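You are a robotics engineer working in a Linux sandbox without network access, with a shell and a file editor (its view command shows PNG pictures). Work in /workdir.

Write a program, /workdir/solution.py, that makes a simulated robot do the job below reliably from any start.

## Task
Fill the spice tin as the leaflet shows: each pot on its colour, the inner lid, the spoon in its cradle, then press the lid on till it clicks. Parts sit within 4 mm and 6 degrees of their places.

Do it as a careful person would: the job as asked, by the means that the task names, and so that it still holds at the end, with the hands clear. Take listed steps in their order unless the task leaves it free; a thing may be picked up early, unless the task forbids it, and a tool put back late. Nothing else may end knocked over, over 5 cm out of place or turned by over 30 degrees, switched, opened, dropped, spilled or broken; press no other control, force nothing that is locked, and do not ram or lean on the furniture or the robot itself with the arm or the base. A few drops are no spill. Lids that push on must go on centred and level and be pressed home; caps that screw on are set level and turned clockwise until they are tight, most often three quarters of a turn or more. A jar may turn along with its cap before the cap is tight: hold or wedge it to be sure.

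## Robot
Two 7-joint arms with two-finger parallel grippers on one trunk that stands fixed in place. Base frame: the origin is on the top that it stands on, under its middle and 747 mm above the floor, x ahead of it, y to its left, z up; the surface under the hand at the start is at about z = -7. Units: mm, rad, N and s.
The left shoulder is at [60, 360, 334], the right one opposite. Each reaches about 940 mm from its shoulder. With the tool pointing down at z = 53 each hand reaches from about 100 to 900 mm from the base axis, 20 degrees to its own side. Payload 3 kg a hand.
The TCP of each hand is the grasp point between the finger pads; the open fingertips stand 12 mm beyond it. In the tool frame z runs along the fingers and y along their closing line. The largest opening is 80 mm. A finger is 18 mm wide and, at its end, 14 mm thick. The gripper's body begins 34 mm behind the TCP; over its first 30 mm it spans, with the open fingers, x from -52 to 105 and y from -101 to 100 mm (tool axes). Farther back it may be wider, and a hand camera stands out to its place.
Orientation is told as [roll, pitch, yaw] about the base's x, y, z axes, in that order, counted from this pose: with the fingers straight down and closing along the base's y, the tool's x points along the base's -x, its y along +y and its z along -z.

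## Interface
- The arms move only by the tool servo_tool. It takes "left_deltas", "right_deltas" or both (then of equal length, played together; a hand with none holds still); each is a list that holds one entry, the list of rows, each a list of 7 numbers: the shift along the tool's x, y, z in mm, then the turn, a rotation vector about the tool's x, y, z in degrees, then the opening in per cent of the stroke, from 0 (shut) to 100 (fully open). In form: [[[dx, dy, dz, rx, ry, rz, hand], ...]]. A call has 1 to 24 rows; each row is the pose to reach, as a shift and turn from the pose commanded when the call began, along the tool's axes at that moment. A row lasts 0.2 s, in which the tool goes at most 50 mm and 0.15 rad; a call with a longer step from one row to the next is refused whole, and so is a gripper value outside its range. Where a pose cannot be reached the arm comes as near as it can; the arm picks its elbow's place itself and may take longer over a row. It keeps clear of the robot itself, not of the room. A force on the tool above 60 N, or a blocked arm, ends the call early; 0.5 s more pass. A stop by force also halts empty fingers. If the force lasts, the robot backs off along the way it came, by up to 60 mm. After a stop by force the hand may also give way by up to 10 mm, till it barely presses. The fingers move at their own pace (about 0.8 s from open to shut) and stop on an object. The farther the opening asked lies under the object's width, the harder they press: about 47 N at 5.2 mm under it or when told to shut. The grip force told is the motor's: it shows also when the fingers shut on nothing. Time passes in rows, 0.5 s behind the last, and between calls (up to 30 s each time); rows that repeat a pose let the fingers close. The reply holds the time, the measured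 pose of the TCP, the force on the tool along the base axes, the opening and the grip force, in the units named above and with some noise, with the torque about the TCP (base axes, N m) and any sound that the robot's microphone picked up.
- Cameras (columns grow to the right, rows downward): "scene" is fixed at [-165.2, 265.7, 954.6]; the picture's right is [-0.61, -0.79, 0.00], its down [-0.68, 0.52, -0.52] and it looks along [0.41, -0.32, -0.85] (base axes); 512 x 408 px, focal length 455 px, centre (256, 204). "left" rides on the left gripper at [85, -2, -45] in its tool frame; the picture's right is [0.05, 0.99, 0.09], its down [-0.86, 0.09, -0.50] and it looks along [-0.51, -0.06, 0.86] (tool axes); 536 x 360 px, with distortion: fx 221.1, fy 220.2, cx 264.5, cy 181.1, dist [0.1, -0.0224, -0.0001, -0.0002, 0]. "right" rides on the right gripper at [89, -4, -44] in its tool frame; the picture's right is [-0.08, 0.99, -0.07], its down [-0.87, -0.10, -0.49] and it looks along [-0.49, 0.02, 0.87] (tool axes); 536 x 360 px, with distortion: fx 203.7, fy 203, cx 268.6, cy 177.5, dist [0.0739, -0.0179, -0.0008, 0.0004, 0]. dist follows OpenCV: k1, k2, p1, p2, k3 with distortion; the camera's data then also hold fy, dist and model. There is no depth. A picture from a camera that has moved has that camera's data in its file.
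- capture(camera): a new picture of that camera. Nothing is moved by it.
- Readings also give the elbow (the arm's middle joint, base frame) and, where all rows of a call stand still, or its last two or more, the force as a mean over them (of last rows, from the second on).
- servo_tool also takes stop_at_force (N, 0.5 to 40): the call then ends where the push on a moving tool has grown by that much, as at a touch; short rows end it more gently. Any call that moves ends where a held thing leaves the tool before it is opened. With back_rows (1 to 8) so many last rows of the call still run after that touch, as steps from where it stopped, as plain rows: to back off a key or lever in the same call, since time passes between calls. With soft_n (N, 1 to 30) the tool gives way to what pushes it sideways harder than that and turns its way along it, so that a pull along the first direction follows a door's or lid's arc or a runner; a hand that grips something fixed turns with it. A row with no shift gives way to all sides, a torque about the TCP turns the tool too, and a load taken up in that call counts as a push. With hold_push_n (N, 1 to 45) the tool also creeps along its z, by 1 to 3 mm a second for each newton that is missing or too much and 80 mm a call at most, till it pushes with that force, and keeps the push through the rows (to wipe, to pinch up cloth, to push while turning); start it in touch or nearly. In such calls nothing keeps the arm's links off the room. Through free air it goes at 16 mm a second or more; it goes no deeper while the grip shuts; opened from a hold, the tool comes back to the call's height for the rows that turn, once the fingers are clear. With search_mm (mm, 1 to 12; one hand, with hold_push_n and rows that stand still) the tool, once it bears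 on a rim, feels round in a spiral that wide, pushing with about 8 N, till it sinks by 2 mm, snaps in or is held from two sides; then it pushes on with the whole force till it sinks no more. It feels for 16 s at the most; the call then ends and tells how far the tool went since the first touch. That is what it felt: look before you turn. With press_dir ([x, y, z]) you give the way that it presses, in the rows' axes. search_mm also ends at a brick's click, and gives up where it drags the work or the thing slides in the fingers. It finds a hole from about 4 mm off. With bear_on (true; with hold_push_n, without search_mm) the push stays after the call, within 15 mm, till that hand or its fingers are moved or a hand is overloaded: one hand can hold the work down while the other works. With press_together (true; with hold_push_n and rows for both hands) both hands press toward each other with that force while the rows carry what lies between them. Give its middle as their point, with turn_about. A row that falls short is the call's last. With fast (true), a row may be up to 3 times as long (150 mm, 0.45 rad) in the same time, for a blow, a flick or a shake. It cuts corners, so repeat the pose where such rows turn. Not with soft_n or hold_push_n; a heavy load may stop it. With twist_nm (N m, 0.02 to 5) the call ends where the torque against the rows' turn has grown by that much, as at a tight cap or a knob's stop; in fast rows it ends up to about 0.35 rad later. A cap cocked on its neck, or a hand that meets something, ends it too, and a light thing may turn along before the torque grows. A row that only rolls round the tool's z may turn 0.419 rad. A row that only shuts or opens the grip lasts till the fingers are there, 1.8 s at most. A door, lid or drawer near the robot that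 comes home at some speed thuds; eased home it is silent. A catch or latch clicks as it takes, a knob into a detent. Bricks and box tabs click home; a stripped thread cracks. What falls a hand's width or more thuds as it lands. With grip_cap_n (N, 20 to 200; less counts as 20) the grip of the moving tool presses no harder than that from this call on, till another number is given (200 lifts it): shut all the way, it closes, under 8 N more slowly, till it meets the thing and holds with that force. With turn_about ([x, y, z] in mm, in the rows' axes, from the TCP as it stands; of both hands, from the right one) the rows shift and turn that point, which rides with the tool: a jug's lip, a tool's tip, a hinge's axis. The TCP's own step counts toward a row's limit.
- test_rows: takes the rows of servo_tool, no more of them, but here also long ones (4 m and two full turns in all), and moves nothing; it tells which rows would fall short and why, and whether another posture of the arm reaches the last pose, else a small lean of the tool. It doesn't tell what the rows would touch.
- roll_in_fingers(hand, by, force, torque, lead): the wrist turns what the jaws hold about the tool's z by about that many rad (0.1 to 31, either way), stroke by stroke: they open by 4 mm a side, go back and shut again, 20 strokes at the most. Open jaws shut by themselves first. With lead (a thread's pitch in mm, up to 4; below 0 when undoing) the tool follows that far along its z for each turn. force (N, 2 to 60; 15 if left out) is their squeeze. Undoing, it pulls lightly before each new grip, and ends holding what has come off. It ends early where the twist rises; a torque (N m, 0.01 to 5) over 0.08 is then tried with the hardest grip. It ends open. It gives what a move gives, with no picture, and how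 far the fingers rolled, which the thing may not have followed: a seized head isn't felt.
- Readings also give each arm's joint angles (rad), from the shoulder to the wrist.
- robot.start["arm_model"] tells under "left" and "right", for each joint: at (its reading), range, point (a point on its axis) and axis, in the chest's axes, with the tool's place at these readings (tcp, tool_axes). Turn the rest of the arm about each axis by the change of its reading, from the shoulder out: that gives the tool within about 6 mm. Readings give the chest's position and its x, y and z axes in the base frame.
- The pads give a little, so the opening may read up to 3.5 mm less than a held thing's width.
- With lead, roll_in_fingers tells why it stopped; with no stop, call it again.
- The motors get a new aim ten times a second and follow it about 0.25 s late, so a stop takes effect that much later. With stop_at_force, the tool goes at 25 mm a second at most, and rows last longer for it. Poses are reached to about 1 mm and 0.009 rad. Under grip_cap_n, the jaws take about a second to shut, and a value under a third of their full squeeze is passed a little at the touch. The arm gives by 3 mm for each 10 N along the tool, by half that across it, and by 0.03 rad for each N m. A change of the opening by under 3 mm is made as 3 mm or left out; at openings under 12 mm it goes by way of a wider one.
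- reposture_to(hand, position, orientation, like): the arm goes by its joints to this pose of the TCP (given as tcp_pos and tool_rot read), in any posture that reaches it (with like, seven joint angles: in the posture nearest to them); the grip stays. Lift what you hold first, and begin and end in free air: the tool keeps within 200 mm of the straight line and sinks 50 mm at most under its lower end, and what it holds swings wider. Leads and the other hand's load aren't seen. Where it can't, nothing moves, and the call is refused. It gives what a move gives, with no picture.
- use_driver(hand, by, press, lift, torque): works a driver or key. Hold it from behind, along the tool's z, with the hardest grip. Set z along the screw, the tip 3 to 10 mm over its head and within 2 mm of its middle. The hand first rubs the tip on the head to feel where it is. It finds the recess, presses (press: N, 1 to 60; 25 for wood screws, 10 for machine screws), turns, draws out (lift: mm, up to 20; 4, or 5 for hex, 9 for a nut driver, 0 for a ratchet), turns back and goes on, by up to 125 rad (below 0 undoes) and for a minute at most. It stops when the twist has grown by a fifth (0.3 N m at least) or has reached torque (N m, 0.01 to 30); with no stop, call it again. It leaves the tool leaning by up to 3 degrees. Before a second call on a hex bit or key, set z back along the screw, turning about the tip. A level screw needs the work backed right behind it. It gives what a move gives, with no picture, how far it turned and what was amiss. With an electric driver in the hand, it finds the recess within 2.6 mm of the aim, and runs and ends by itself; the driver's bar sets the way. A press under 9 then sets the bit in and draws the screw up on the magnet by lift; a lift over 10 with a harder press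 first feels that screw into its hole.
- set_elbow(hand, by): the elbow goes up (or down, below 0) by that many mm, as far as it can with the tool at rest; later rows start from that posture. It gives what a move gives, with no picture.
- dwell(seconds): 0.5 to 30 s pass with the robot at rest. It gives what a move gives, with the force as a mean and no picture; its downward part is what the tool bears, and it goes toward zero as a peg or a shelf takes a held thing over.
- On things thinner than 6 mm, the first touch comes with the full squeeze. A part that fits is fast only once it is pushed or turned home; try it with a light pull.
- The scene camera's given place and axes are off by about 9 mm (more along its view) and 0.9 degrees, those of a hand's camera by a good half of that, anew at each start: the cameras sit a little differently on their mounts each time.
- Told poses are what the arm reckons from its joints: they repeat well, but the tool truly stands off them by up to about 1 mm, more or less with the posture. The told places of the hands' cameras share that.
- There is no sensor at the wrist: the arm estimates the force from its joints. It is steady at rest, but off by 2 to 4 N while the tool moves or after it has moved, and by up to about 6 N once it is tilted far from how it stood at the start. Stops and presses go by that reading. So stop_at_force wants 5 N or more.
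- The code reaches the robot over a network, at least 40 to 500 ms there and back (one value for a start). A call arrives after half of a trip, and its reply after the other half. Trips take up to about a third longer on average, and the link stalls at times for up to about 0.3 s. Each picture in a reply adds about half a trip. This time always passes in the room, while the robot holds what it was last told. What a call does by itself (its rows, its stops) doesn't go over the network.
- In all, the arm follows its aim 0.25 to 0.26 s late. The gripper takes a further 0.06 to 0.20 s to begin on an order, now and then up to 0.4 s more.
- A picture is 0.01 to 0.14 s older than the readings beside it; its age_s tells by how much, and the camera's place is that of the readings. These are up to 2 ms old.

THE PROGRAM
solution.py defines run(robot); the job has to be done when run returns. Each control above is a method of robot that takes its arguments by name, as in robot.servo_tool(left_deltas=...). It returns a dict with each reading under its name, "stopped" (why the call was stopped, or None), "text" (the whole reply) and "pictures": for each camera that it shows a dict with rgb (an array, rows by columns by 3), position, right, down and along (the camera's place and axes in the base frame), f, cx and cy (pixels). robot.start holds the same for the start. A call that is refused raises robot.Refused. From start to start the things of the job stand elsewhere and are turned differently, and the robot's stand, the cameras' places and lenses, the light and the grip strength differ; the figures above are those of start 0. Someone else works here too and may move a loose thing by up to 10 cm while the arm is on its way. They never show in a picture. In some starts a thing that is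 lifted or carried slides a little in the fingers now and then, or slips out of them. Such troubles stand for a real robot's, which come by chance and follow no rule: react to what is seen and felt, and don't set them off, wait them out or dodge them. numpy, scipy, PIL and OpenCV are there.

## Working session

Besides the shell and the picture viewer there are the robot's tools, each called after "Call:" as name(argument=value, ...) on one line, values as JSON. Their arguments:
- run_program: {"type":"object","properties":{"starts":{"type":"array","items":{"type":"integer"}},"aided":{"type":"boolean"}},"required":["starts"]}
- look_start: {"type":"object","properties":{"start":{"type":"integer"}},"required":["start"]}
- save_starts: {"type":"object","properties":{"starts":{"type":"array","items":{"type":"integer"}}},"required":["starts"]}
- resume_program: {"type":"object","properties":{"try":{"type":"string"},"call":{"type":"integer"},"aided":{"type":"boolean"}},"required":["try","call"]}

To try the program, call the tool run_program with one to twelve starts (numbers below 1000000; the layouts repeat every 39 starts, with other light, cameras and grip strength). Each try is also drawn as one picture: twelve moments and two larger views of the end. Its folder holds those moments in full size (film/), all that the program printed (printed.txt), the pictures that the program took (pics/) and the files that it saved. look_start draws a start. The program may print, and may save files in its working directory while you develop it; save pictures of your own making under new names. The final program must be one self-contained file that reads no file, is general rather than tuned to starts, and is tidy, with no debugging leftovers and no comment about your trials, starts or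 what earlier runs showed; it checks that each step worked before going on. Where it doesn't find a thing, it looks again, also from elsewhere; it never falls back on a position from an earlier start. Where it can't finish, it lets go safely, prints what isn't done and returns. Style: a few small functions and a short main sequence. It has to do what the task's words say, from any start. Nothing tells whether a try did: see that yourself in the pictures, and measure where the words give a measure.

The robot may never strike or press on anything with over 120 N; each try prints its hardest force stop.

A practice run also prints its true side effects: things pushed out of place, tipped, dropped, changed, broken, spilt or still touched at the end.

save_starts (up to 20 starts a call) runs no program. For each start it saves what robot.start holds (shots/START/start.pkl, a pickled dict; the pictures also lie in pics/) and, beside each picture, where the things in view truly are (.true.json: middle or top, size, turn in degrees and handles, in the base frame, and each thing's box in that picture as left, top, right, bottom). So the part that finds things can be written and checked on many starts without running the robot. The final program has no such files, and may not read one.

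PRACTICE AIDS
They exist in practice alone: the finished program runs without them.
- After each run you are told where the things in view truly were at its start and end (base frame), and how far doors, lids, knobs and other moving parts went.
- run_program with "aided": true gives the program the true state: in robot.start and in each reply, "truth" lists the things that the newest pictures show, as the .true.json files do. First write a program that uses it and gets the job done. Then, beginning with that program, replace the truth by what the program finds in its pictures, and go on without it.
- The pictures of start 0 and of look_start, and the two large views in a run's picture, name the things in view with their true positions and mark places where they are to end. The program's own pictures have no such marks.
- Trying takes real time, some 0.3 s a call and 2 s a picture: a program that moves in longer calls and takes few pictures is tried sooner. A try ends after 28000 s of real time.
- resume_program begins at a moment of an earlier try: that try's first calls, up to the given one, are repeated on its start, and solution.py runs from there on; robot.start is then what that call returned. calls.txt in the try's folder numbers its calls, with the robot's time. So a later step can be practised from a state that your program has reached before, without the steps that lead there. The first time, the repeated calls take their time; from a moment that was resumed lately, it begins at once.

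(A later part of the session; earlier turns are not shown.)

View /workdir/tmp/pots_063.png

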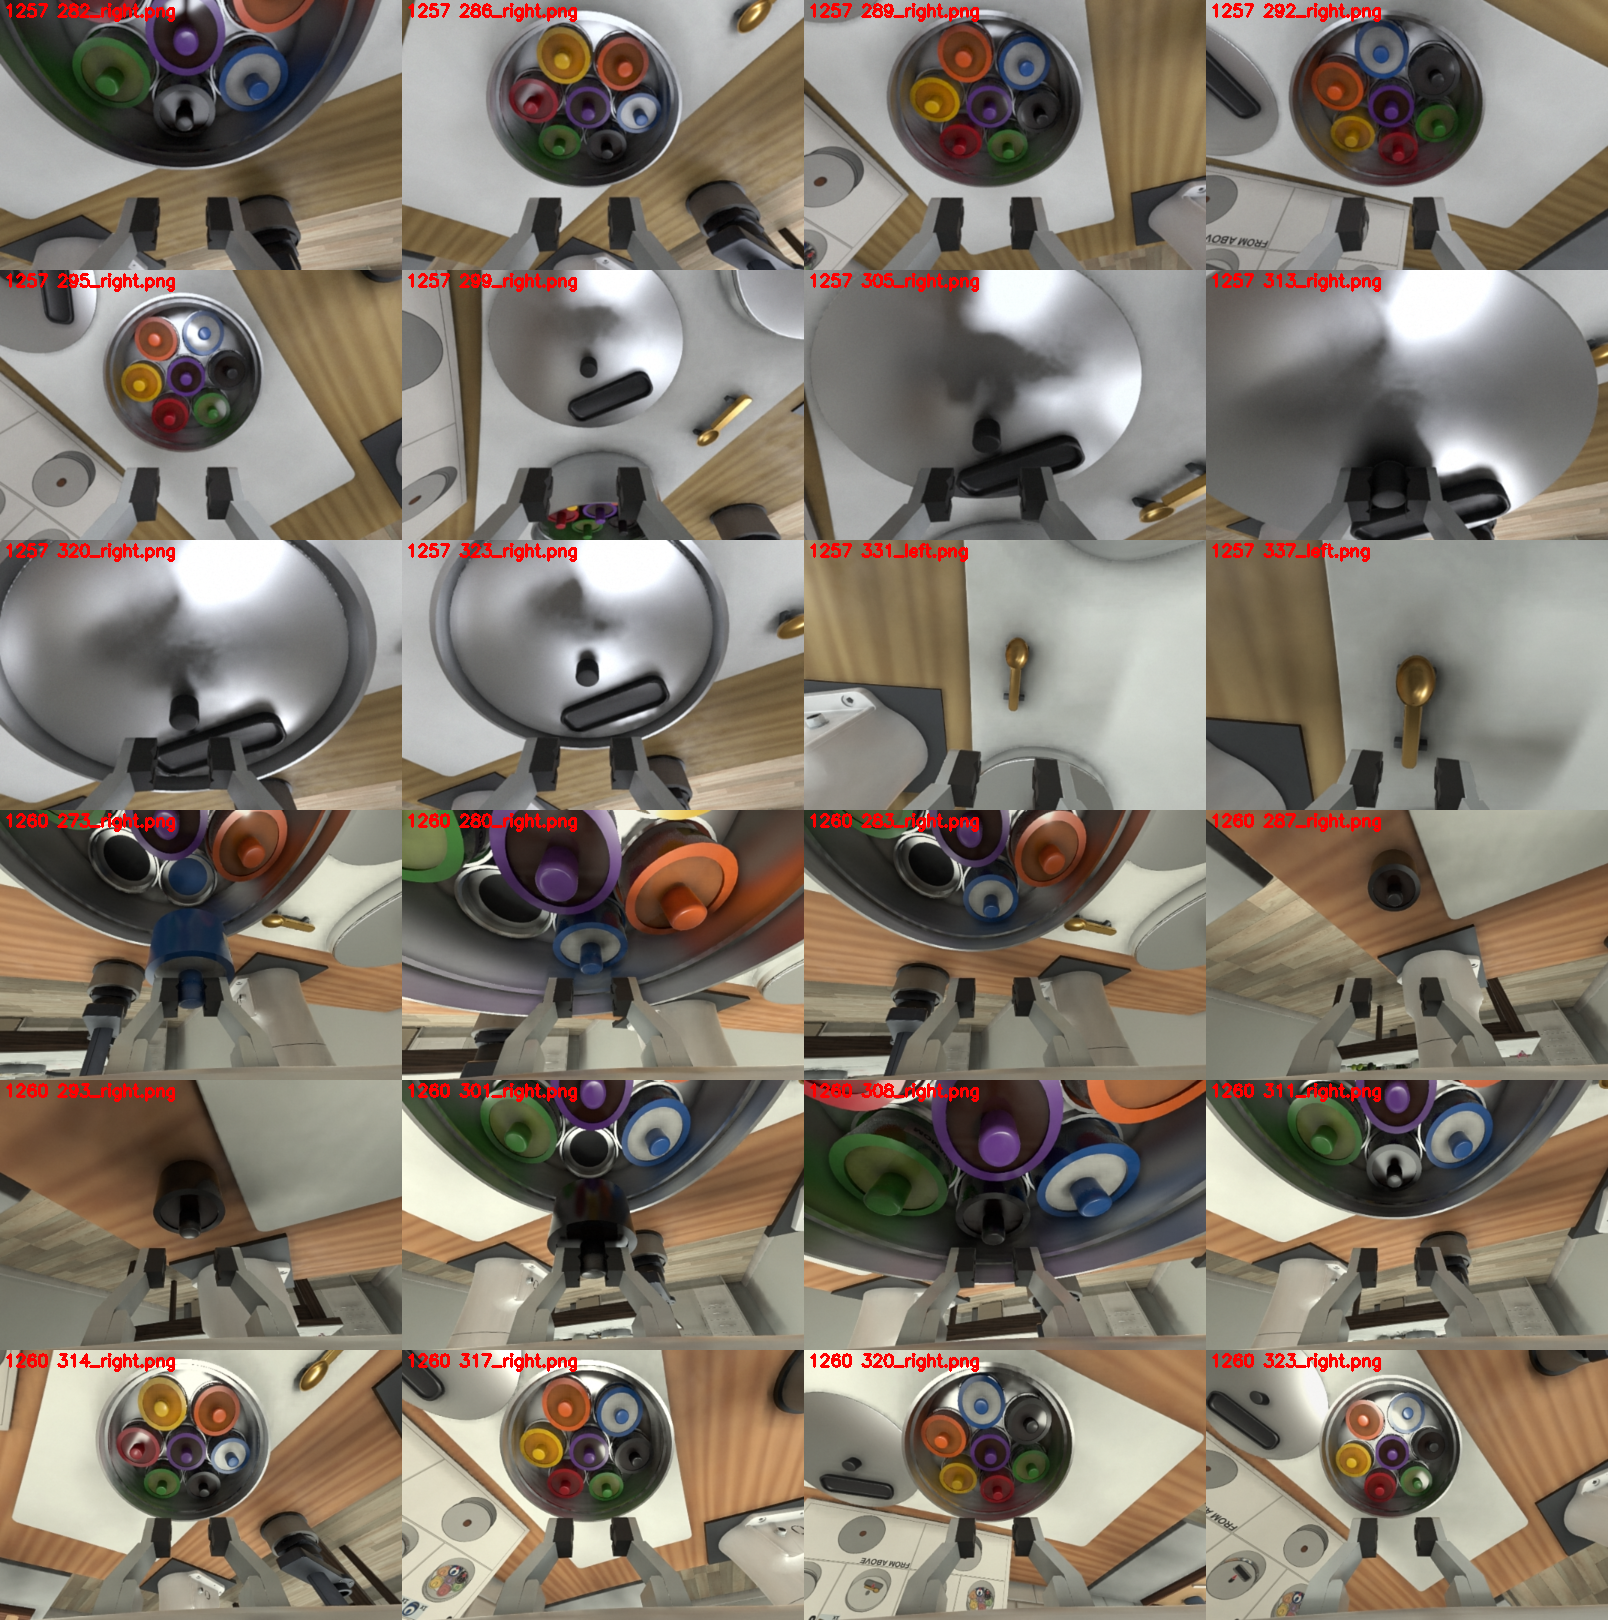

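Call:
run_program(starts=[1233,1234,1235,1236,1237,1238,1239,1240,1241,1242,1243])

```text
start 1233: the program ran to its end; ended at 497 s after 358 calls; force stops 0; side effects: none; picture: runs/064_start1233/film.png
truly, at the start (base frame, mm): yellow spice pot middle [428.0, 699.0, 18.0], turned -122.0 degrees; red spice pot middle [482.0, 584.0, 29.0], turned 19.0 degrees; green spice pot middle [177.0, 597.0, 29.0], turned 6.0 degrees; black spice pot middle [483.0, 451.0, 29.0], turned 63.0 degrees; blue spice pot middle [384.0, 572.0, 29.0], turned -177.0 degrees; orange spice pot middle [188.0, 483.0, 29.0], turned 170.0 degrees; purple spice pot middle [479.0, 326.0, 29.0], turned 120.0 degrees; flat inner lid middle [431.0, 118.0, 13.0], turned 69.0 degrees; brass spice spoon middle [249.0, 99.0, 15.0], turned -88.0 degrees; spice tin lid middle [300.0, -173.0, 25.0], turned -178.0 degrees; leaflet middle [640.0, 241.0, 126.0], turned -88.0 degrees; white prep board middle [355.0, 229.0, 2.0], turned -88.0 degrees; steel spice tin middle [323.0, 306.0, 39.0], turned -88.0 degrees
truly, at the end (base frame, mm): spice tin lid middle [323.0, 306.0, 85.0], turned -160.0 degrees; steel spice tin middle [323.0, 306.0, 39.0], turned -88.0 degrees; white prep board middle [355.0, 229.0, 2.0], turned -88.0 degrees; green t-shirt middle [447.0, -433.0, -5.0], its own corners (two of the hem, then the upper outer ends) [[305.0, -643.0, -5.0], [606.0, -631.0, -4.0], [673.0, -322.0, -4.0], [213.0, -341.0, -4.0]], the middle of its top edge [440.0, -253.0, -5.0], 100% lying open; leaflet middle [640.0, 241.0, 126.0], turned -88.0 degrees
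Done: the tin is filled and its lid has clicked home.

start 1234: the program ran to its end; ended at 742 s after 429 calls; force stops 0; side effects: none; picture: runs/064_start1234/film.png
truly, at the start (base frame, mm): yellow spice pot middle [432.0, 124.0, 31.0], turned 33.0 degrees; red spice pot middle [415.0, 214.0, 31.0], turned -30.0 degrees; green spice pot middle [262.0, 215.0, 31.0], turned 172.0 degrees; black spice pot middle [508.0, 168.0, 31.0], turned -164.0 degrees; blue spice pot middle [477.0, 316.0, 20.0], turned -86.0 degrees; orange spice pot middle [204.0, 119.0, 31.0], turned 28.0 degrees; purple spice pot middle [362.0, 321.0, 20.0], turned -46.0 degrees; flat inner lid middle [431.0, -265.0, 15.0], turned -7.0 degrees; brass spice spoon middle [244.0, -265.0, 17.0], turned -92.0 degrees; spice tin lid middle [248.0, -521.0, 25.0], turned 5.0 degrees; leaflet middle [646.0, -133.0, 127.0], turned -90.0 degrees
truly, at the end (base frame, mm): flat inner lid middle [333.0, -69.0, 71.0], turned -93.0 degrees; brass spice spoon middle [287.0, -67.0, 72.0], turned -92.0 degrees; spice tin lid middle [332.0, -68.0, 87.0], turned 40.0 degrees; steel spice tin middle [332.0, -68.0, 41.0], turned -92.0 degrees; white prep board middle [360.0, -145.0, 4.0], turned -92.0 degrees; wooden tasting tray middle [610.0, 790.0, 4.0], turned -95.0 degrees; white spoon middle [600.0, 781.0, 4.0], turned -80.0 degrees; leaflet middle [646.0, -133.0, 127.0], turned -90.0 degrees; blue ramekin middle [696.0, 823.0, 20.0], turned -95.0 degrees
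Mishap with the inner lid: the left arm stopped: stopped in row 6 (left hand): the held thing left the tool; the commanded pose is now the measured one.
Mishap with the lid: the right arm stopped: stopped in row 16 (right hand): the held thing left the tool; the commanded pose is now the measured one.
Done: the tin is filled and its lid has clicked home.

start 1235: the program ran to its end; ended at 721 s after 459 calls; force stops 0; side effects: none; picture: runs/064_start1235/film.png
truly, at the start (base frame, mm): yellow spice pot middle [248.0, 263.0, 35.0], turned 151.0 degrees; red spice pot middle [129.0, 125.0, 29.0], turned 7.0 degrees; green spice pot middle [404.0, 247.0, 35.0], turned -119.0 degrees; black spice pot middle [188.0, 226.0, 35.0], turned -166.0 degrees; blue spice pot middle [370.0, 331.0, 23.0], turned -174.0 degrees; orange spice pot middle [435.0, 3.0, 35.0], turned 3.0 degrees; purple spice pot middle [270.0, 95.0, 35.0], turned 62.0 degrees; flat inner lid middle [442.0, -259.0, 17.0], turned 89.0 degrees; brass spice spoon middle [250.0, -275.0, 19.0], turned -84.0 degrees; spice tin lid middle [282.0, -541.0, 27.0], turned 4.0 degrees; leaflet middle [628.0, -110.0, 129.0], turned -84.0 degrees; steel spice tin middle [309.0, -69.0, 45.0], turned -84.0 degrees; white prep board middle [345.0, -141.0, 6.0], turned -84.0 degrees
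truly, at the end (base frame, mm): flat inner lid middle [310.0, -69.0, 78.0], turned -85.0 degrees; brass spice spoon middle [262.0, -72.0, 79.0], turned -84.0 degrees; spice tin lid middle [308.0, -68.0, 95.0], turned 37.0 degrees; steel spice tin middle [308.0, -68.0, 45.0], turned -84.0 degrees; white prep board middle [345.0, -141.0, 6.0], turned -84.0 degrees; wooden tasting tray middle [448.0, 830.0, 6.0], turned -70.0 degrees; leaflet middle [628.0, -110.0, 129.0], turned -84.0 degrees
Mishap with the red pot: the way to the red pot has changed.
Mishap with the red pot: the right arm stopped: out of reach.
Done: the tin is filled and its lid has clicked home.

start 1236: the program ran to its end; ended at 692 s after 393 calls; force stops 0; side effects: none; picture: runs/064_start1236/film.png
truly, at the start (base frame, mm): yellow spice pot middle [236.0, 731.0, 34.0], turned -42.0 degrees; red spice pot middle [411.0, 572.0, 34.0], turned 106.0 degrees; green spice pot middle [449.0, 658.0, 34.0], turned 114.0 degrees; black spice pot middle [319.0, 817.0, 23.0], turned 178.0 degrees; blue spice pot middle [228.0, 611.0, 34.0], turned 103.0 degrees; orange spice pot middle [439.0, 755.0, 34.0], turned 120.0 degrees; purple spice pot middle [352.0, 687.0, 34.0], turned 80.0 degrees; flat inner lid middle [418.0, 227.0, 16.0], turned 73.0 degrees; brass spice spoon middle [222.0, 221.0, 17.0], turned -91.0 degrees; spice tin lid middle [238.0, -32.0, 28.0], turned 26.0 degrees; leaflet middle [620.0, 346.0, 128.0], turned -91.0 degrees; white prep board middle [335.0, 349.0, 4.0], turned -91.0 degrees; steel spice tin middle [306.0, 429.0, 45.0], turned -91.0 degrees
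truly, at the end (base frame, mm): spice tin lid middle [306.0, 429.0, 97.0], turned 86.0 degrees; steel spice tin middle [306.0, 429.0, 45.0], turned -91.0 degrees; white prep board middle [335.0, 349.0, 4.0], turned -91.0 degrees; green t-shirt middle [394.0, -317.0, -2.0], its own corners (two of the hem, then the upper outer ends) [[241.0, -520.0, -3.0], [542.0, -523.0, -2.0], [625.0, -218.0, -2.0], [164.0, -213.0, -2.0]], the middle of its top edge [395.0, -136.0, -3.0], 100% lying open; leaflet middle [620.0, 346.0, 128.0], turned -91.0 degrees
Done: the tin is filled and its lid has clicked home.

start 1237: the program ran to its end; ended at 507 s after 370 calls; force stops 0; side effects: none; picture: runs/064_start1237/film.png
truly, at the start (base frame, mm): yellow spice pot middle [523.0, 327.0, 22.0], turned 44.0 degrees; red spice pot middle [263.0, 128.0, 27.0], turned -136.0 degrees; green spice pot middle [459.0, 206.0, 27.0], turned 53.0 degrees; black spice pot middle [388.0, 330.0, 22.0], turned -77.0 degrees; blue spice pot middle [389.0, 166.0, 27.0], turned 86.0 degrees; orange spice pot middle [184.0, 246.0, 23.0], turned -10.0 degrees; purple spice pot middle [482.0, 11.0, 27.0], turned -73.0 degrees; flat inner lid middle [455.0, -235.0, 11.0], turned 79.0 degrees; brass spice spoon middle [253.0, -247.0, 13.0], turned 90.0 degrees; spice tin lid middle [311.0, -417.0, 23.0], turned 33.0 degrees; leaflet middle [657.0, -76.0, 123.0], turned -91.0 degrees; white prep board middle [366.0, -120.0, -1.0], turned -90.0 degrees; steel spice tin middle [337.0, -42.0, 37.0], turned -90.0 degrees
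truly, at the end (base frame, mm): spice tin lid middle [337.0, -42.0, 85.0], turned 30.0 degrees; steel spice tin middle [337.0, -42.0, 37.0], turned -90.0 degrees; green t-shirt middle [428.0, -786.0, -8.0], its own corners (two of the hem, then the upper outer ends) [[276.0, -990.0, -8.0], [577.0, -991.0, -7.0], [659.0, -686.0, -7.0], [198.0, -684.0, -7.0]], the middle of its top edge [429.0, -606.0, -8.0], 100% lying open; white prep board middle [366.0, -120.0, -1.0], turned -90.0 degrees; leaflet middle [657.0, -76.0, 123.0], turned -91.0 degrees
Done: the tin is filled and its lid has clicked home.

start 1238: the program ran to its end; ended at 659 s after 474 calls; force stops 0; side effects: none; picture: runs/064_start1238/film.png
truly, at the start (base frame, mm): yellow spice pot middle [454.0, 589.0, 25.0], turned -71.0 degrees; red spice pot middle [476.0, 341.0, 36.0], turned -19.0 degrees; green spice pot middle [443.0, 470.0, 36.0], turned 102.0 degrees; black spice pot middle [351.0, 517.0, 36.0], turned 19.0 degrees; blue spice pot middle [445.0, 401.0, 36.0], turned -53.0 degrees; orange spice pot middle [175.0, 496.0, 31.0], turned -65.0 degrees; purple spice pot middle [228.0, 363.0, 36.0], turned -30.0 degrees; flat inner lid middle [430.0, -3.0, 19.0], turned 95.0 degrees; brass spice spoon middle [249.0, -7.0, 20.0], turned -90.0 degrees; spice tin lid middle [278.0, -184.0, 32.0], turned 139.0 degrees; leaflet middle [644.0, 93.0, 131.0], turned -90.0 degrees; white prep board middle [362.0, 115.0, 7.0], turned -90.0 degrees; steel spice tin middle [332.0, 190.0, 47.0], turned -90.0 degrees
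truly, at the end (base frame, mm): spice tin lid middle [332.0, 192.0, 96.0], turned 147.0 degrees; steel spice tin middle [332.0, 192.0, 47.0], turned -90.0 degrees; white prep board middle [362.0, 115.0, 7.0], turned -90.0 degrees; green t-shirt middle [425.0, -551.0, 0.0], its own corners (two of the hem, then the upper outer ends) [[274.0, -755.0, 0.0], [575.0, -756.0, 1.0], [655.0, -450.0, 1.0], [195.0, -449.0, 1.0]], the middle of its top edge [425.0, -370.0, 0.0], 100% lying open; leaflet middle [644.0, 93.0, 131.0], turned -90.0 degrees
Mishap with the purple pot: the right arm stopped: stopped in row 4 (right hand): the held thing left the tool; the commanded pose is now the measured one.
Mishap with the purple pot: the way to the purple pot has changed.
Mishap with the purple pot: the fingers missed the purple pot.
Done: the tin is filled and its lid has clicked home.

start 1239: the program ran to its end; ended at 568 s after 373 calls; force stops 0; side effects: none; picture: runs/064_start1239/film.png
truly, at the start (base frame, mm): yellow spice pot middle [354.0, 90.0, 37.0], turned -157.0 degrees; red spice pot middle [460.0, 37.0, 37.0], turned 72.0 degrees; green spice pot middle [468.0, 285.0, 37.0], turned 69.0 degrees; black spice pot middle [285.0, 204.0, 37.0], turned 100.0 degrees; blue spice pot middle [364.0, 234.0, 37.0], turned 167.0 degrees; purple spice pot middle [345.0, 338.0, 25.0], turned -168.0 degrees; flat inner lid middle [427.0, -286.0, 20.0], turned -119.0 degrees; brass spice spoon middle [254.0, -262.0, 22.0], turned -88.0 degrees; spice tin lid middle [312.0, -479.0, 32.0], turned -127.0 degrees; leaflet middle [637.0, -127.0, 132.0], turned -86.0 degrees; white prep board middle [357.0, -130.0, 9.0], turned -88.0 degrees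; steel spice tin middle [327.0, -51.0, 47.0], turned -88.0 degrees
truly, at the end (base frame, mm): flat inner lid middle [325.0, -52.0, 77.0], turned -90.0 degrees; brass spice spoon middle [278.0, -52.0, 78.0], turned -89.0 degrees; spice tin lid middle [326.0, -52.0, 93.0], turned -105.0 degrees; steel spice tin middle [326.0, -52.0, 47.0], turned -88.0 degrees; white prep board middle [357.0, -130.0, 9.0], turned -88.0 degrees; leaflet middle [637.0, -127.0, 132.0], turned -86.0 degrees; white spoon middle [505.0, 888.0, 10.0], turned -72.0 degrees; wooden tasting tray middle [515.0, 898.0, 10.0], turned -87.0 degrees
Done: the tin is filled and its lid has clicked home.

start 1240: the program ran to its end; ended at 770 s after 463 calls; force stops 0; side effects: none; picture: runs/064_start1240/film.png
truly, at the start (base frame, mm): yellow spice pot middle [443.0, 636.0, 30.0], turned 36.0 degrees; red spice pot middle [254.0, 515.0, 36.0], turned -168.0 degrees; green spice pot middle [397.0, 491.0, 36.0], turned 95.0 degrees; black spice pot middle [330.0, 643.0, 24.0], turned -165.0 degrees; blue spice pot middle [464.0, 264.0, 36.0], turned -37.0 degrees; purple spice pot middle [309.0, 398.0, 36.0], turned -160.0 degrees; flat inner lid middle [392.0, 72.0, 19.0], turned -177.0 degrees; brass spice spoon middle [239.0, 56.0, 21.0], turned -86.0 degrees; spice tin lid middle [170.0, -114.0, 29.0], turned -175.0 degrees; leaflet middle [622.0, 203.0, 131.0], turned -86.0 degrees; white prep board middle [338.0, 186.0, 8.0], turned -86.0 degrees; steel spice tin middle [306.0, 260.0, 46.0], turned -86.0 degrees
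truly, at the end (base frame, mm): spice tin lid middle [305.0, 260.0, 93.0], turned -171.0 degrees; steel spice tin middle [305.0, 260.0, 46.0], turned -86.0 degrees; white prep board middle [338.0, 186.0, 8.0], turned -86.0 degrees; green t-shirt middle [444.0, -474.0, 1.0], its own corners (two of the hem, then the upper outer ends) [[306.0, -688.0, 0.0], [607.0, -669.0, 1.0], [668.0, -359.0, 2.0], [208.0, -387.0, 2.0]], the middle of its top edge [433.0, -294.0, 0.0], 100% lying open; leaflet middle [622.0, 203.0, 131.0], turned -86.0 degrees
Mishap with the purple pot: the way to the purple pot has changed.
Mishap with the red pot: the left arm stopped: stopped in row 4 (left hand): the held thing left the tool; the commanded pose is now the measured one.
Mishap with the blue pot: the left arm stopped: stopped in row 4 (left hand): the held thing left the tool; the commanded pose is now the measured one.
Done: the tin is filled and its lid has clicked home.

start 1241: the program ran to its end; ended at 475 s after 365 calls; force stops 0; side effects: none; picture: runs/064_start1241/film.png
truly, at the start (base frame, mm): yellow spice pot middle [421.0, 335.0, 18.0], turned -30.0 degrees; red spice pot middle [312.0, 179.0, 29.0], turned 17.0 degrees; green spice pot middle [439.0, 233.0, 29.0], turned -106.0 degrees; black spice pot middle [299.0, 288.0, 24.0], turned 103.0 degrees; blue spice pot middle [213.0, 72.0, 29.0], turned 42.0 degrees; orange spice pot middle [208.0, 223.0, 29.0], turned -148.0 degrees; purple spice pot middle [451.0, -66.0, 29.0], turned -46.0 degrees; flat inner lid middle [407.0, -247.0, 13.0], turned 163.0 degrees; brass spice spoon middle [221.0, -273.0, 15.0], turned -87.0 degrees; spice tin lid middle [308.0, -457.0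, 25.0], turned 31.0 degrees; leaflet middle [617.0, -162.0, 125.0], turned -88.0 degrees; white prep board middle [325.0, -146.0, 2.0], turned -87.0 degrees; steel spice tin middle [293.0, -73.0, 39.0], turned -87.0 degrees
truly, at the end (base frame, mm): yellow spice pot middle [346.0, -101.0, 33.0], turned -25.0 degrees; red spice pot middle [343.0, -40.0, 33.0], turned -57.0 degrees; purple spice pot middle [292.0, -73.0, 33.0], turned -65.0 degrees; flat inner lid middle [293.0, -73.0, 70.0], turned -88.0 degrees; brass spice spoon middle [247.0, -75.0, 70.0], turned -87.0 degrees; spice tin lid middle [292.0, -73.0, 85.0], turned 75.0 degrees; steel spice tin middle [292.0, -73.0, 39.0], turned -87.0 degrees; white prep board middle [325.0, -146.0, 2.0], turned -87.0 degrees; white spoon middle [485.0, 793.0, 3.0], turned -67.0 degrees; wooden tasting tray middle [493.0, 804.0, 3.0], turned -82.0 degrees; blue ramekin middle [571.0, 855.0, 19.0], turned -82.0 degrees; leaflet middle [617.0, -162.0, 125.0], turned -88.0 degrees
Done: the tin is filled and its lid has clicked home.

start 1242: the program ran to its end; ended at 623 s after 389 calls; force stops 0; side effects: none; picture: runs/064_start1242/film.png
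truly, at the start (base frame, mm): yellow spice pot middle [437.0, 162.0, 33.0], turned 150.0 degrees; red spice pot middle [164.0, 145.0, 27.0], turned 65.0 degrees; green spice pot middle [357.0, 243.0, 33.0], turned 71.0 degrees; black spice pot middle [213.0, 286.0, 33.0], turned -75.0 degrees; blue spice pot middle [465.0, 76.0, 33.0], turned -154.0 degrees; orange spice pot middle [421.0, 274.0, 33.0], turned -171.0 degrees; purple spice pot middle [368.0, 141.0, 33.0], turned 143.0 degrees; flat inner lid middle [444.0, -255.0, 16.0], turned 64.0 degrees; brass spice spoon middle [243.0, -251.0, 18.0], turned -119.0 degrees; spice tin lid middle [304.0, -523.0, 29.0], turned -73.0 degrees; leaflet middle [644.0, -122.0, 128.0], turned -90.0 degrees; white prep board middle [360.0, -124.0, 4.0], turned -90.0 degrees; steel spice tin middle [330.0, -49.0, 44.0], turned -90.0 degrees
truly, at the end (base frame, mm): red spice pot middle [385.0, -17.0, 37.0], turned 6.0 degrees; black spice pot middle [273.0, -18.0, 37.0], turned -65.0 degrees; purple spice pot middle [329.0, -50.0, 37.0], turned 145.0 degrees; spice tin lid middle [329.0, -49.0, 93.0], turned -18.0 degrees; steel spice tin middle [329.0, -49.0, 44.0], turned -90.0 degrees; white prep board middle [360.0, -124.0, 4.0], turned -90.0 degrees; wooden tasting tray middle [563.0, 861.0, 5.0], turned -99.0 degrees; leaflet middle [644.0, -122.0, 128.0], turned -90.0 degrees; blue ramekin middle [647.0, 892.0, 20.0], turned -90.0 degrees
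Mishap with the red pot: the fingers missed the red pot.
Done: the tin is filled and its lid has clicked home.

start 1243: the program ran to its end; ended at 612 s after 451 calls; force stops 0; side effects: none; picture: runs/064_start1243/film.png
truly, at the start (base frame, mm): yellow spice pot middle [361.0, 738.0, 20.0], turned -2.0 degrees; red spice pot middle [395.0, 508.0, 32.0], turned -58.0 degrees; green spice pot middle [429.0, 587.0, 32.0], turned -162.0 degrees; black spice pot middle [237.0, 670.0, 32.0], turned 25.0 degrees; blue spice pot middle [543.0, 712.0, 20.0], turned -119.0 degrees; orange spice pot middle [342.0, 633.0, 32.0], turned 173.0 degrees; purple spice pot middle [244.0, 548.0, 32.0], turned -96.0 degrees; flat inner lid middle [439.0, 123.0, 15.0], turned -130.0 degrees; brass spice spoon middle [260.0, 143.0, 16.0], turned -92.0 degrees; spice tin lid middle [249.0, -120.0, 24.0], turned -37.0 degrees; steel spice tin middle [350.0, 342.0, 43.0], turned -92.0 degrees; leaflet middle [668.0, 259.0, 126.0], turned -92.0 degrees; white prep board middle [376.0, 264.0, 3.0], turned -92.0 degrees
truly, at the end (base frame, mm): spice tin lid middle [349.0, 342.0, 92.0], turned -14.0 degrees; steel spice tin middle [349.0, 342.0, 43.0], turned -92.0 degrees; white prep board middle [376.0, 264.0, 3.0], turned -92.0 degrees; green t-shirt middle [417.0, -403.0, -4.0], its own corners (two of the hem, then the upper outer ends) [[259.0, -602.0, -5.0], [560.0, -613.0, -4.0], [651.0, -310.0, -4.0], [190.0, -294.0, -4.0]], the middle of its top edge [423.0, -223.0, -5.0], 100% lying open; leaflet middle [668.0, 259.0, 126.0], turned -92.0 degrees
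Mishap with the orange pot: the left arm stopped: stopped in row 5 (left hand): the held thing left the tool; the commanded pose is now the measured one.
Mishap with the blue pot: the left arm stopped: stopped in row 5 (left hand): the held thing left the tool; the commanded pose is now the measured one.
Mishap with the lid: the left arm stopped: stopped in row 11 (left hand): the held thing left the tool; the commanded pose is now the measured one.
Done: the tin is filled and its lid has clicked home.
```

```bash
cd /workdir; python3 tmp/sheet.py 064; python3 tmp/chk.py 064; cmp solution.py tmp/solution_060.py && echo same; cat runs/06[0234]_*/printed.txt | sed -E 's/.*(held thing left|fingers missed|was blocked|out of reach|has changed|has moved|Done|Stopped).*/\1/' | sort | uniq -c; grep -l "held thing left" runs/06[0234]_*/printed.txt | wc -l; grep -n -i -E "truth|open\(|pickle|imwrite|imread|np\.load|np\.save" solution.py; grep -n "^import\|^from\|print(" solution.py
```

```text
runs/064_start1233 78 [278, 348, 389]
runs/064_start1234 95 [467]
runs/064_start1235 96 [379, 453, 497]
runs/064_start1236 83 [282, 388, 430]
runs/064_start1237 80 [289, 359, 399]
runs/064_start1238 104 [402, 470, 508]
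runs/064_start1239 80 [289, 405]
runs/064_start1240 103 [395, 463, 501]
runs/064_start1241 80 [285, 353, 394]
runs/064_start1242 87 [314, 384, 424]
runs/064_start1243 98 [343, 411, 486]
064_start1233 1 fit [0.6 0.5 0.2] | inner -0.5 deg 3.7 mm | spoon -1.6 deg, 2.5 mm (tin) 2.2 mm (cradle)
064_start1234 3 fit [0.8 0.7 0.8] | inner -0.8 deg 1.3 mm | spoon +0.9 deg, 0.7 mm (tin) 0.6 mm (cradle)
064_start1235 2 fit [0.7 0.6 0.7] | inner -0.8 deg 1.8 mm | spoon -0.9 deg, 1.8 mm (tin) 1.4 mm (cradle)
064_start1236 2 fit [0.8 0.7 0.8] | inner -0.5 deg 0.9 mm | spoon -0.7 deg, 1.3 mm (tin) 0.5 mm (cradle)
064_start1237 4 fit [0.8 0.7 0.7] | inner +0.1 deg 1.6 mm | spoon +1.7 deg, 0.8 mm (tin) 1.0 mm (cradle)
064_start1238 4 fit [0.8 0.7 0.8] | inner -0.0 deg 0.7 mm | spoon +0.3 deg, 2.0 mm (tin) 1.5 mm (cradle)
064_start1239 4 fit [0.9 0.7 0.8] | inner -1.7 deg 1.4 mm | spoon -1.2 deg, 2.2 mm (tin) 1.3 mm (cradle)
064_start1240 2 fit [0.7 0.6 0.5] | inner -0.4 deg 1.1 mm | spoon -0.6 deg, 0.5 mm (tin) 0.9 mm (cradle)
064_start1241 1 fit [0.8 0.5 0.6] | inner -1.2 deg 0.4 mm | spoon -3.7 deg, 2.3 mm (tin) 1.4 mm (cradle)
064_start1242 3 fit [0.8 0.7 0.8] | inner +0.4 deg 2.3 mm | spoon +0.5 deg, 0.8 mm (tin) 1.5 mm (cradle)
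064_start1243 4 fit [0.8 0.7 0.8] | inner -0.6 deg 0.7 mm | spoon -0.2 deg, 0.9 mm (tin) 1.0 mm (cradle)
same
     39 Done
      3 fingers missed
      9 has changed
      1 has moved
     14 held thing left
      1 out of reach
      1 was blocked
9
7:import copy
8:import itertools
9:import re
10:from collections import namedtuple
11:from contextlib import suppress
13:import cv2
14:import numpy as np
15:from numpy.lib.stride_tricks import sliding_window_view
16:from numpy.linalg import inv, norm
17:from scipy.optimize import linear_sum_assignment
18:from scipy.spatial.transform import Rotation
1348:            print(f"Mishap with the {part.name}: {trouble}.")
1370:        print("Done: the tin is filled and its lid has clicked home.")
1373:        print(f"Stopped: {trouble}. Not put in: {left or 'all parts'}.")
```

View /workdir/tmp/sheet_064.png

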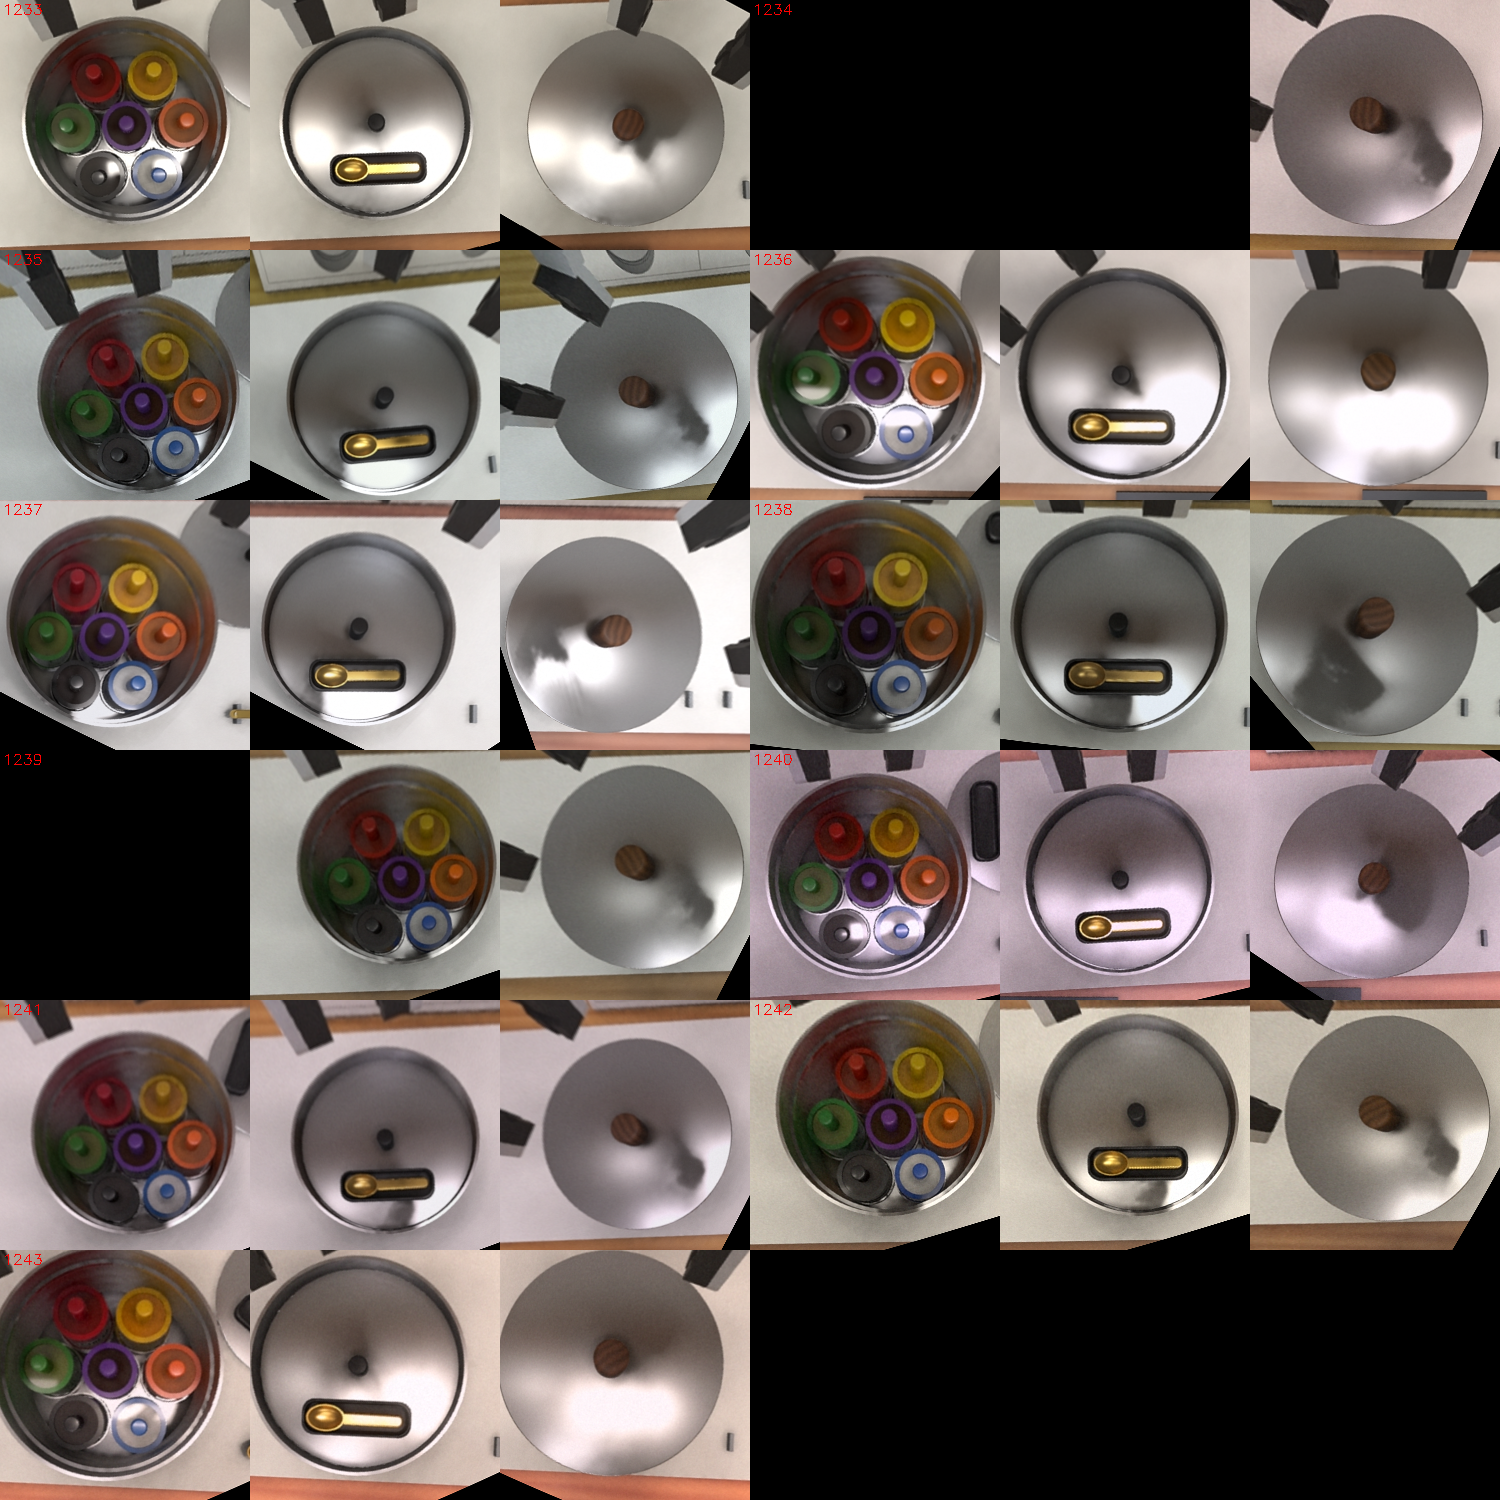

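```bash
cd /workdir; cat tmp/chk.py; tail -75 runs/064_start1233/calls.txt | paste - - - -
python3 - <<'E'
import cv2,glob,numpy as np
ims=[]
for s,sl in ((1234,slice(54,58)),(1234,slice(73,81)),(1239,slice(67,71)),(1233,slice(65,69))):
    for f in sorted(glob.glob(f'/workdir/runs/064_start{s}/pics/*.png'))[sl]:
        im=cv2.resize(cv2.imread(f),(375,252)); cv2.putText(im,f'{s} '+f.split('/')[-1],(4,16),0,0.55,(0,0,255),2); ims.append(im)
cv2.imwrite('/workdir/tmp/rest_064.png',np.vstack([np.hstack(ims[k:k+4]) for k in range(0,len(ims),4)]))
E
```

```text
"""measure inner lid and spoon in the last pictures that show them, against the layout's true turn"""
import pickle,json,sys,glob,re,os,cv2,numpy as np
sys.path.insert(0,'.')
import importlib.util as U
sp=U.spec_from_file_location('S','tmp/solution_052.py'); S=U.module_from_spec(sp); sp.loader.exec_module(S)
np.set_printoptions(precision=1,suppress=True)
class R: start=pickle.load(open('shots/0/start.pkl','rb'))
C=pickle.load(open('tmp/sp1.pkl','rb'))
def told(p):
    t=np.eye(4); t[:3]=np.column_stack([p[k] for k in("right","down","along","position")]); return t
num=lambda f:int(os.path.basename(f).split('_')[0])
tiles=[]
for run in sorted(sum((glob.glob('runs/%s*'%a) for a in sys.argv[1:]),[])):
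    c=C[int(run.split('start')[1])%39]; sc=c['scale']; b=S.Bench(R); views=[]
    mounts={a.side:S.inv(a.pose)@told(R.start['pictures'][a.side]) for a in b.arms}
    tin=S.Thing('tin',S.TIN,sc,c['layout'])
    il=S.Thing('il',S.INNER_LID,sc,c['layout']@S.shift(z=sc*S.LEDGE)); spn=S.Thing('s',S.SPOON,sc,c['layout']@S.shift(*sc*S.CRADLE[:3,3]))
    good=[]; M=[]; pots=None
    for f in sorted((f for f in glob.glob(run+'/pics/*.json') if 'scene' not in f),key=num)[::-1]:
        p=json.load(open(f)); a=b.arms['right' in f]; d=tin.middle-p['position']
        if S.unit(d)@p['along']<0.97 or S.norm(d)>330: continue
        p['rgb']=cv2.imread(f[:-4]+'png')[...,::-1]; a.pose=told(p)@S.inv(mounts[a.side]); a.opening=22; v=S.View(a,p); v.n=num(f); v.raw=p['rgb']
        a.white=np.ones(3); w=S.colours_at(S.apply(tin.frame,S.at_height(S.loop(125),0)),[v],[tin]); a.white=np.median(w[w[:,2]>=np.median(w[:,2])],axis=0) if len(w)>4 else np.full(3,180.)
        if len(good)<4:
            i1,q=max((S.fit(il.at(il.pose@S.shift(x,y)),[v],[],(5,5,3,0,0,0.15),8) for x,y in ((0,0),(5,0),(-5,0),(0,5),(0,-5))),key=lambda r:r[1])
            s1,q2=max((S.fit(spn.at(i1.pose@S.shift(x,-48*sc,6*sc)),[v],[],(3,3,0.1,0,0,0.1),4) for x in (-2,0,2)),key=lambda r:r[1])
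            if q>0.6 and q2>0.4 and S.mismatch(s1,S.BRASS,[v],[])<0.5:
                t1,q3=max((S.fit(tin.at(i1.pose@S.shift(x,y,-sc*S.LEDGE)@S.turn(z=S.heading(S.inv(i1.pose)@tin.pose))),[v],[i1],(3,3,0.3,0,0,0),2) for x,y in S.lattice((-1.5,0,1.5),(-1.5,0,1.5))),key=lambda r:r[1])
                rel=lambda a:(S.inv(a.pose)@s1.pose)[:2,3]-(0,-48*sc)
                yaw=lambda a:np.degrees(S.heading(S.inv(tin.pose)@a.pose))
                good.append(v); M.append([yaw(i1),yaw(s1),*(i1.pose-t1.pose)[:2,3],*rel(t1),*rel(i1),q,q2,q3])
        if good and S.fit(il,[v],[],(5,5,3,0,0,0.15),8)[1]<0.45:
            P=[S.Thing('p',S.POT,sc,c['layout']@S.shift(*sc*w,4),None,S.shift(*w,4)) for w in S.WELLS]
            if S.fit(S.joined(tin,P),[v],[],(5,5,3,0,0,0.05),10)[1]>0.4: pots=v; break
    if not good: print(run[5:],'not measured'); continue
    m=np.median(M,0)
    print(run[5:],len(good),'fit',m[8:],'| inner %+.1f deg %.1f mm | spoon %+.1f deg, %.1f mm (tin) %.1f mm (cradle)'%(m[0],S.norm(m[2:4]),m[1],S.norm(m[4:6]),S.norm(m[6:8])))
    ims=[]
    for v,z in ((pots,40),(good[0],70)):
        g=np.linspace(-115,115,200); P=np.dstack([*np.meshgrid(g,-g),np.full((200,200),z)])
        ims.append(S.sample(np.ascontiguousarray(v.raw),v.pixels(S.apply(S.inv(v.pose)@tin.frame,P)))[...,::-1] if v else np.zeros((200,200,3),np.uint8))
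    im=np.hstack(ims).copy(); cv2.putText(im,run.split('start')[1],(2,14),0,0.5,(0,0,255),1); tiles.append(im)
tiles+=[0*tiles[0]]*(-len(tiles)%3)
cv2.imwrite('tmp/chk.png',np.vstack([np.hstack(tiles[k:k+3]) for k in range(0,len(tiles),3)]))
284 403.9 s test_rows	285 405.8 s servo_tool	286 409.9 s servo_tool	287 410.1 s capture
288 413.1 s servo_tool	289 414.7 s servo_tool	290 415.8 s servo_tool	291 415.9 s test_rows
292 417.6 s servo_tool	293 417.7 s test_rows	294 421.1 s servo_tool	295 421.3 s capture
296 424.2 s servo_tool	297 425.8 s servo_tool	298 427.6 s servo_tool	299 428.4 s servo_tool
300 429.9 s servo_tool	301 430.9 s servo_tool	302 431.1 s capture	303 431.3 s test_rows
304 432.3 s servo_tool	305 432.4 s capture	306 433.7 s test_rows	307 435.5 s servo_tool
308 435.6 s capture	309 435.9 s test_rows	310 438.9 s servo_tool	311 439.0 s capture
312 439.3 s test_rows	313 442.3 s servo_tool	314 442.4 s capture	315 443.2 s test_rows
316 445.0 s servo_tool	317 445.1 s capture	318 445.9 s test_rows	319 446.0 s test_rows
320 449.9 s servo_tool	321 450.0 s capture	322 450.3 s test_rows	323 450.4 s test_rows
324 452.3 s servo_tool	325 455.6 s servo_tool	326 455.7 s capture	327 458.9 s servo_tool
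328 460.6 s servo_tool	329 461.6 s servo_tool	330 461.8 s test_rows	331 463.4 s servo_tool
332 463.5 s test_rows	333 468.8 s servo_tool	334 468.9 s capture	335 470.5 s servo_tool
336 472.3 s servo_tool	337 474.4 s servo_tool	338 475.2 s servo_tool	339 478.1 s servo_tool
340 479.1 s servo_tool	341 482.1 s servo_tool	342 483.6 s servo_tool	343 484.6 s servo_tool
344 484.7 s capture	345 484.9 s test_rows	346 485.8 s servo_tool	347 485.9 s capture
348 486.3 s test_rows	349 488.2 s servo_tool	350 488.3 s capture	351 488.5 s test_rows
352 491.6 s servo_tool	353 491.7 s capture	354 491.9 s test_rows	355 494.9 s servo_tool
356 495.1 s capture	357 495.5 s test_rows	358 496.8 s servo_tool	
```

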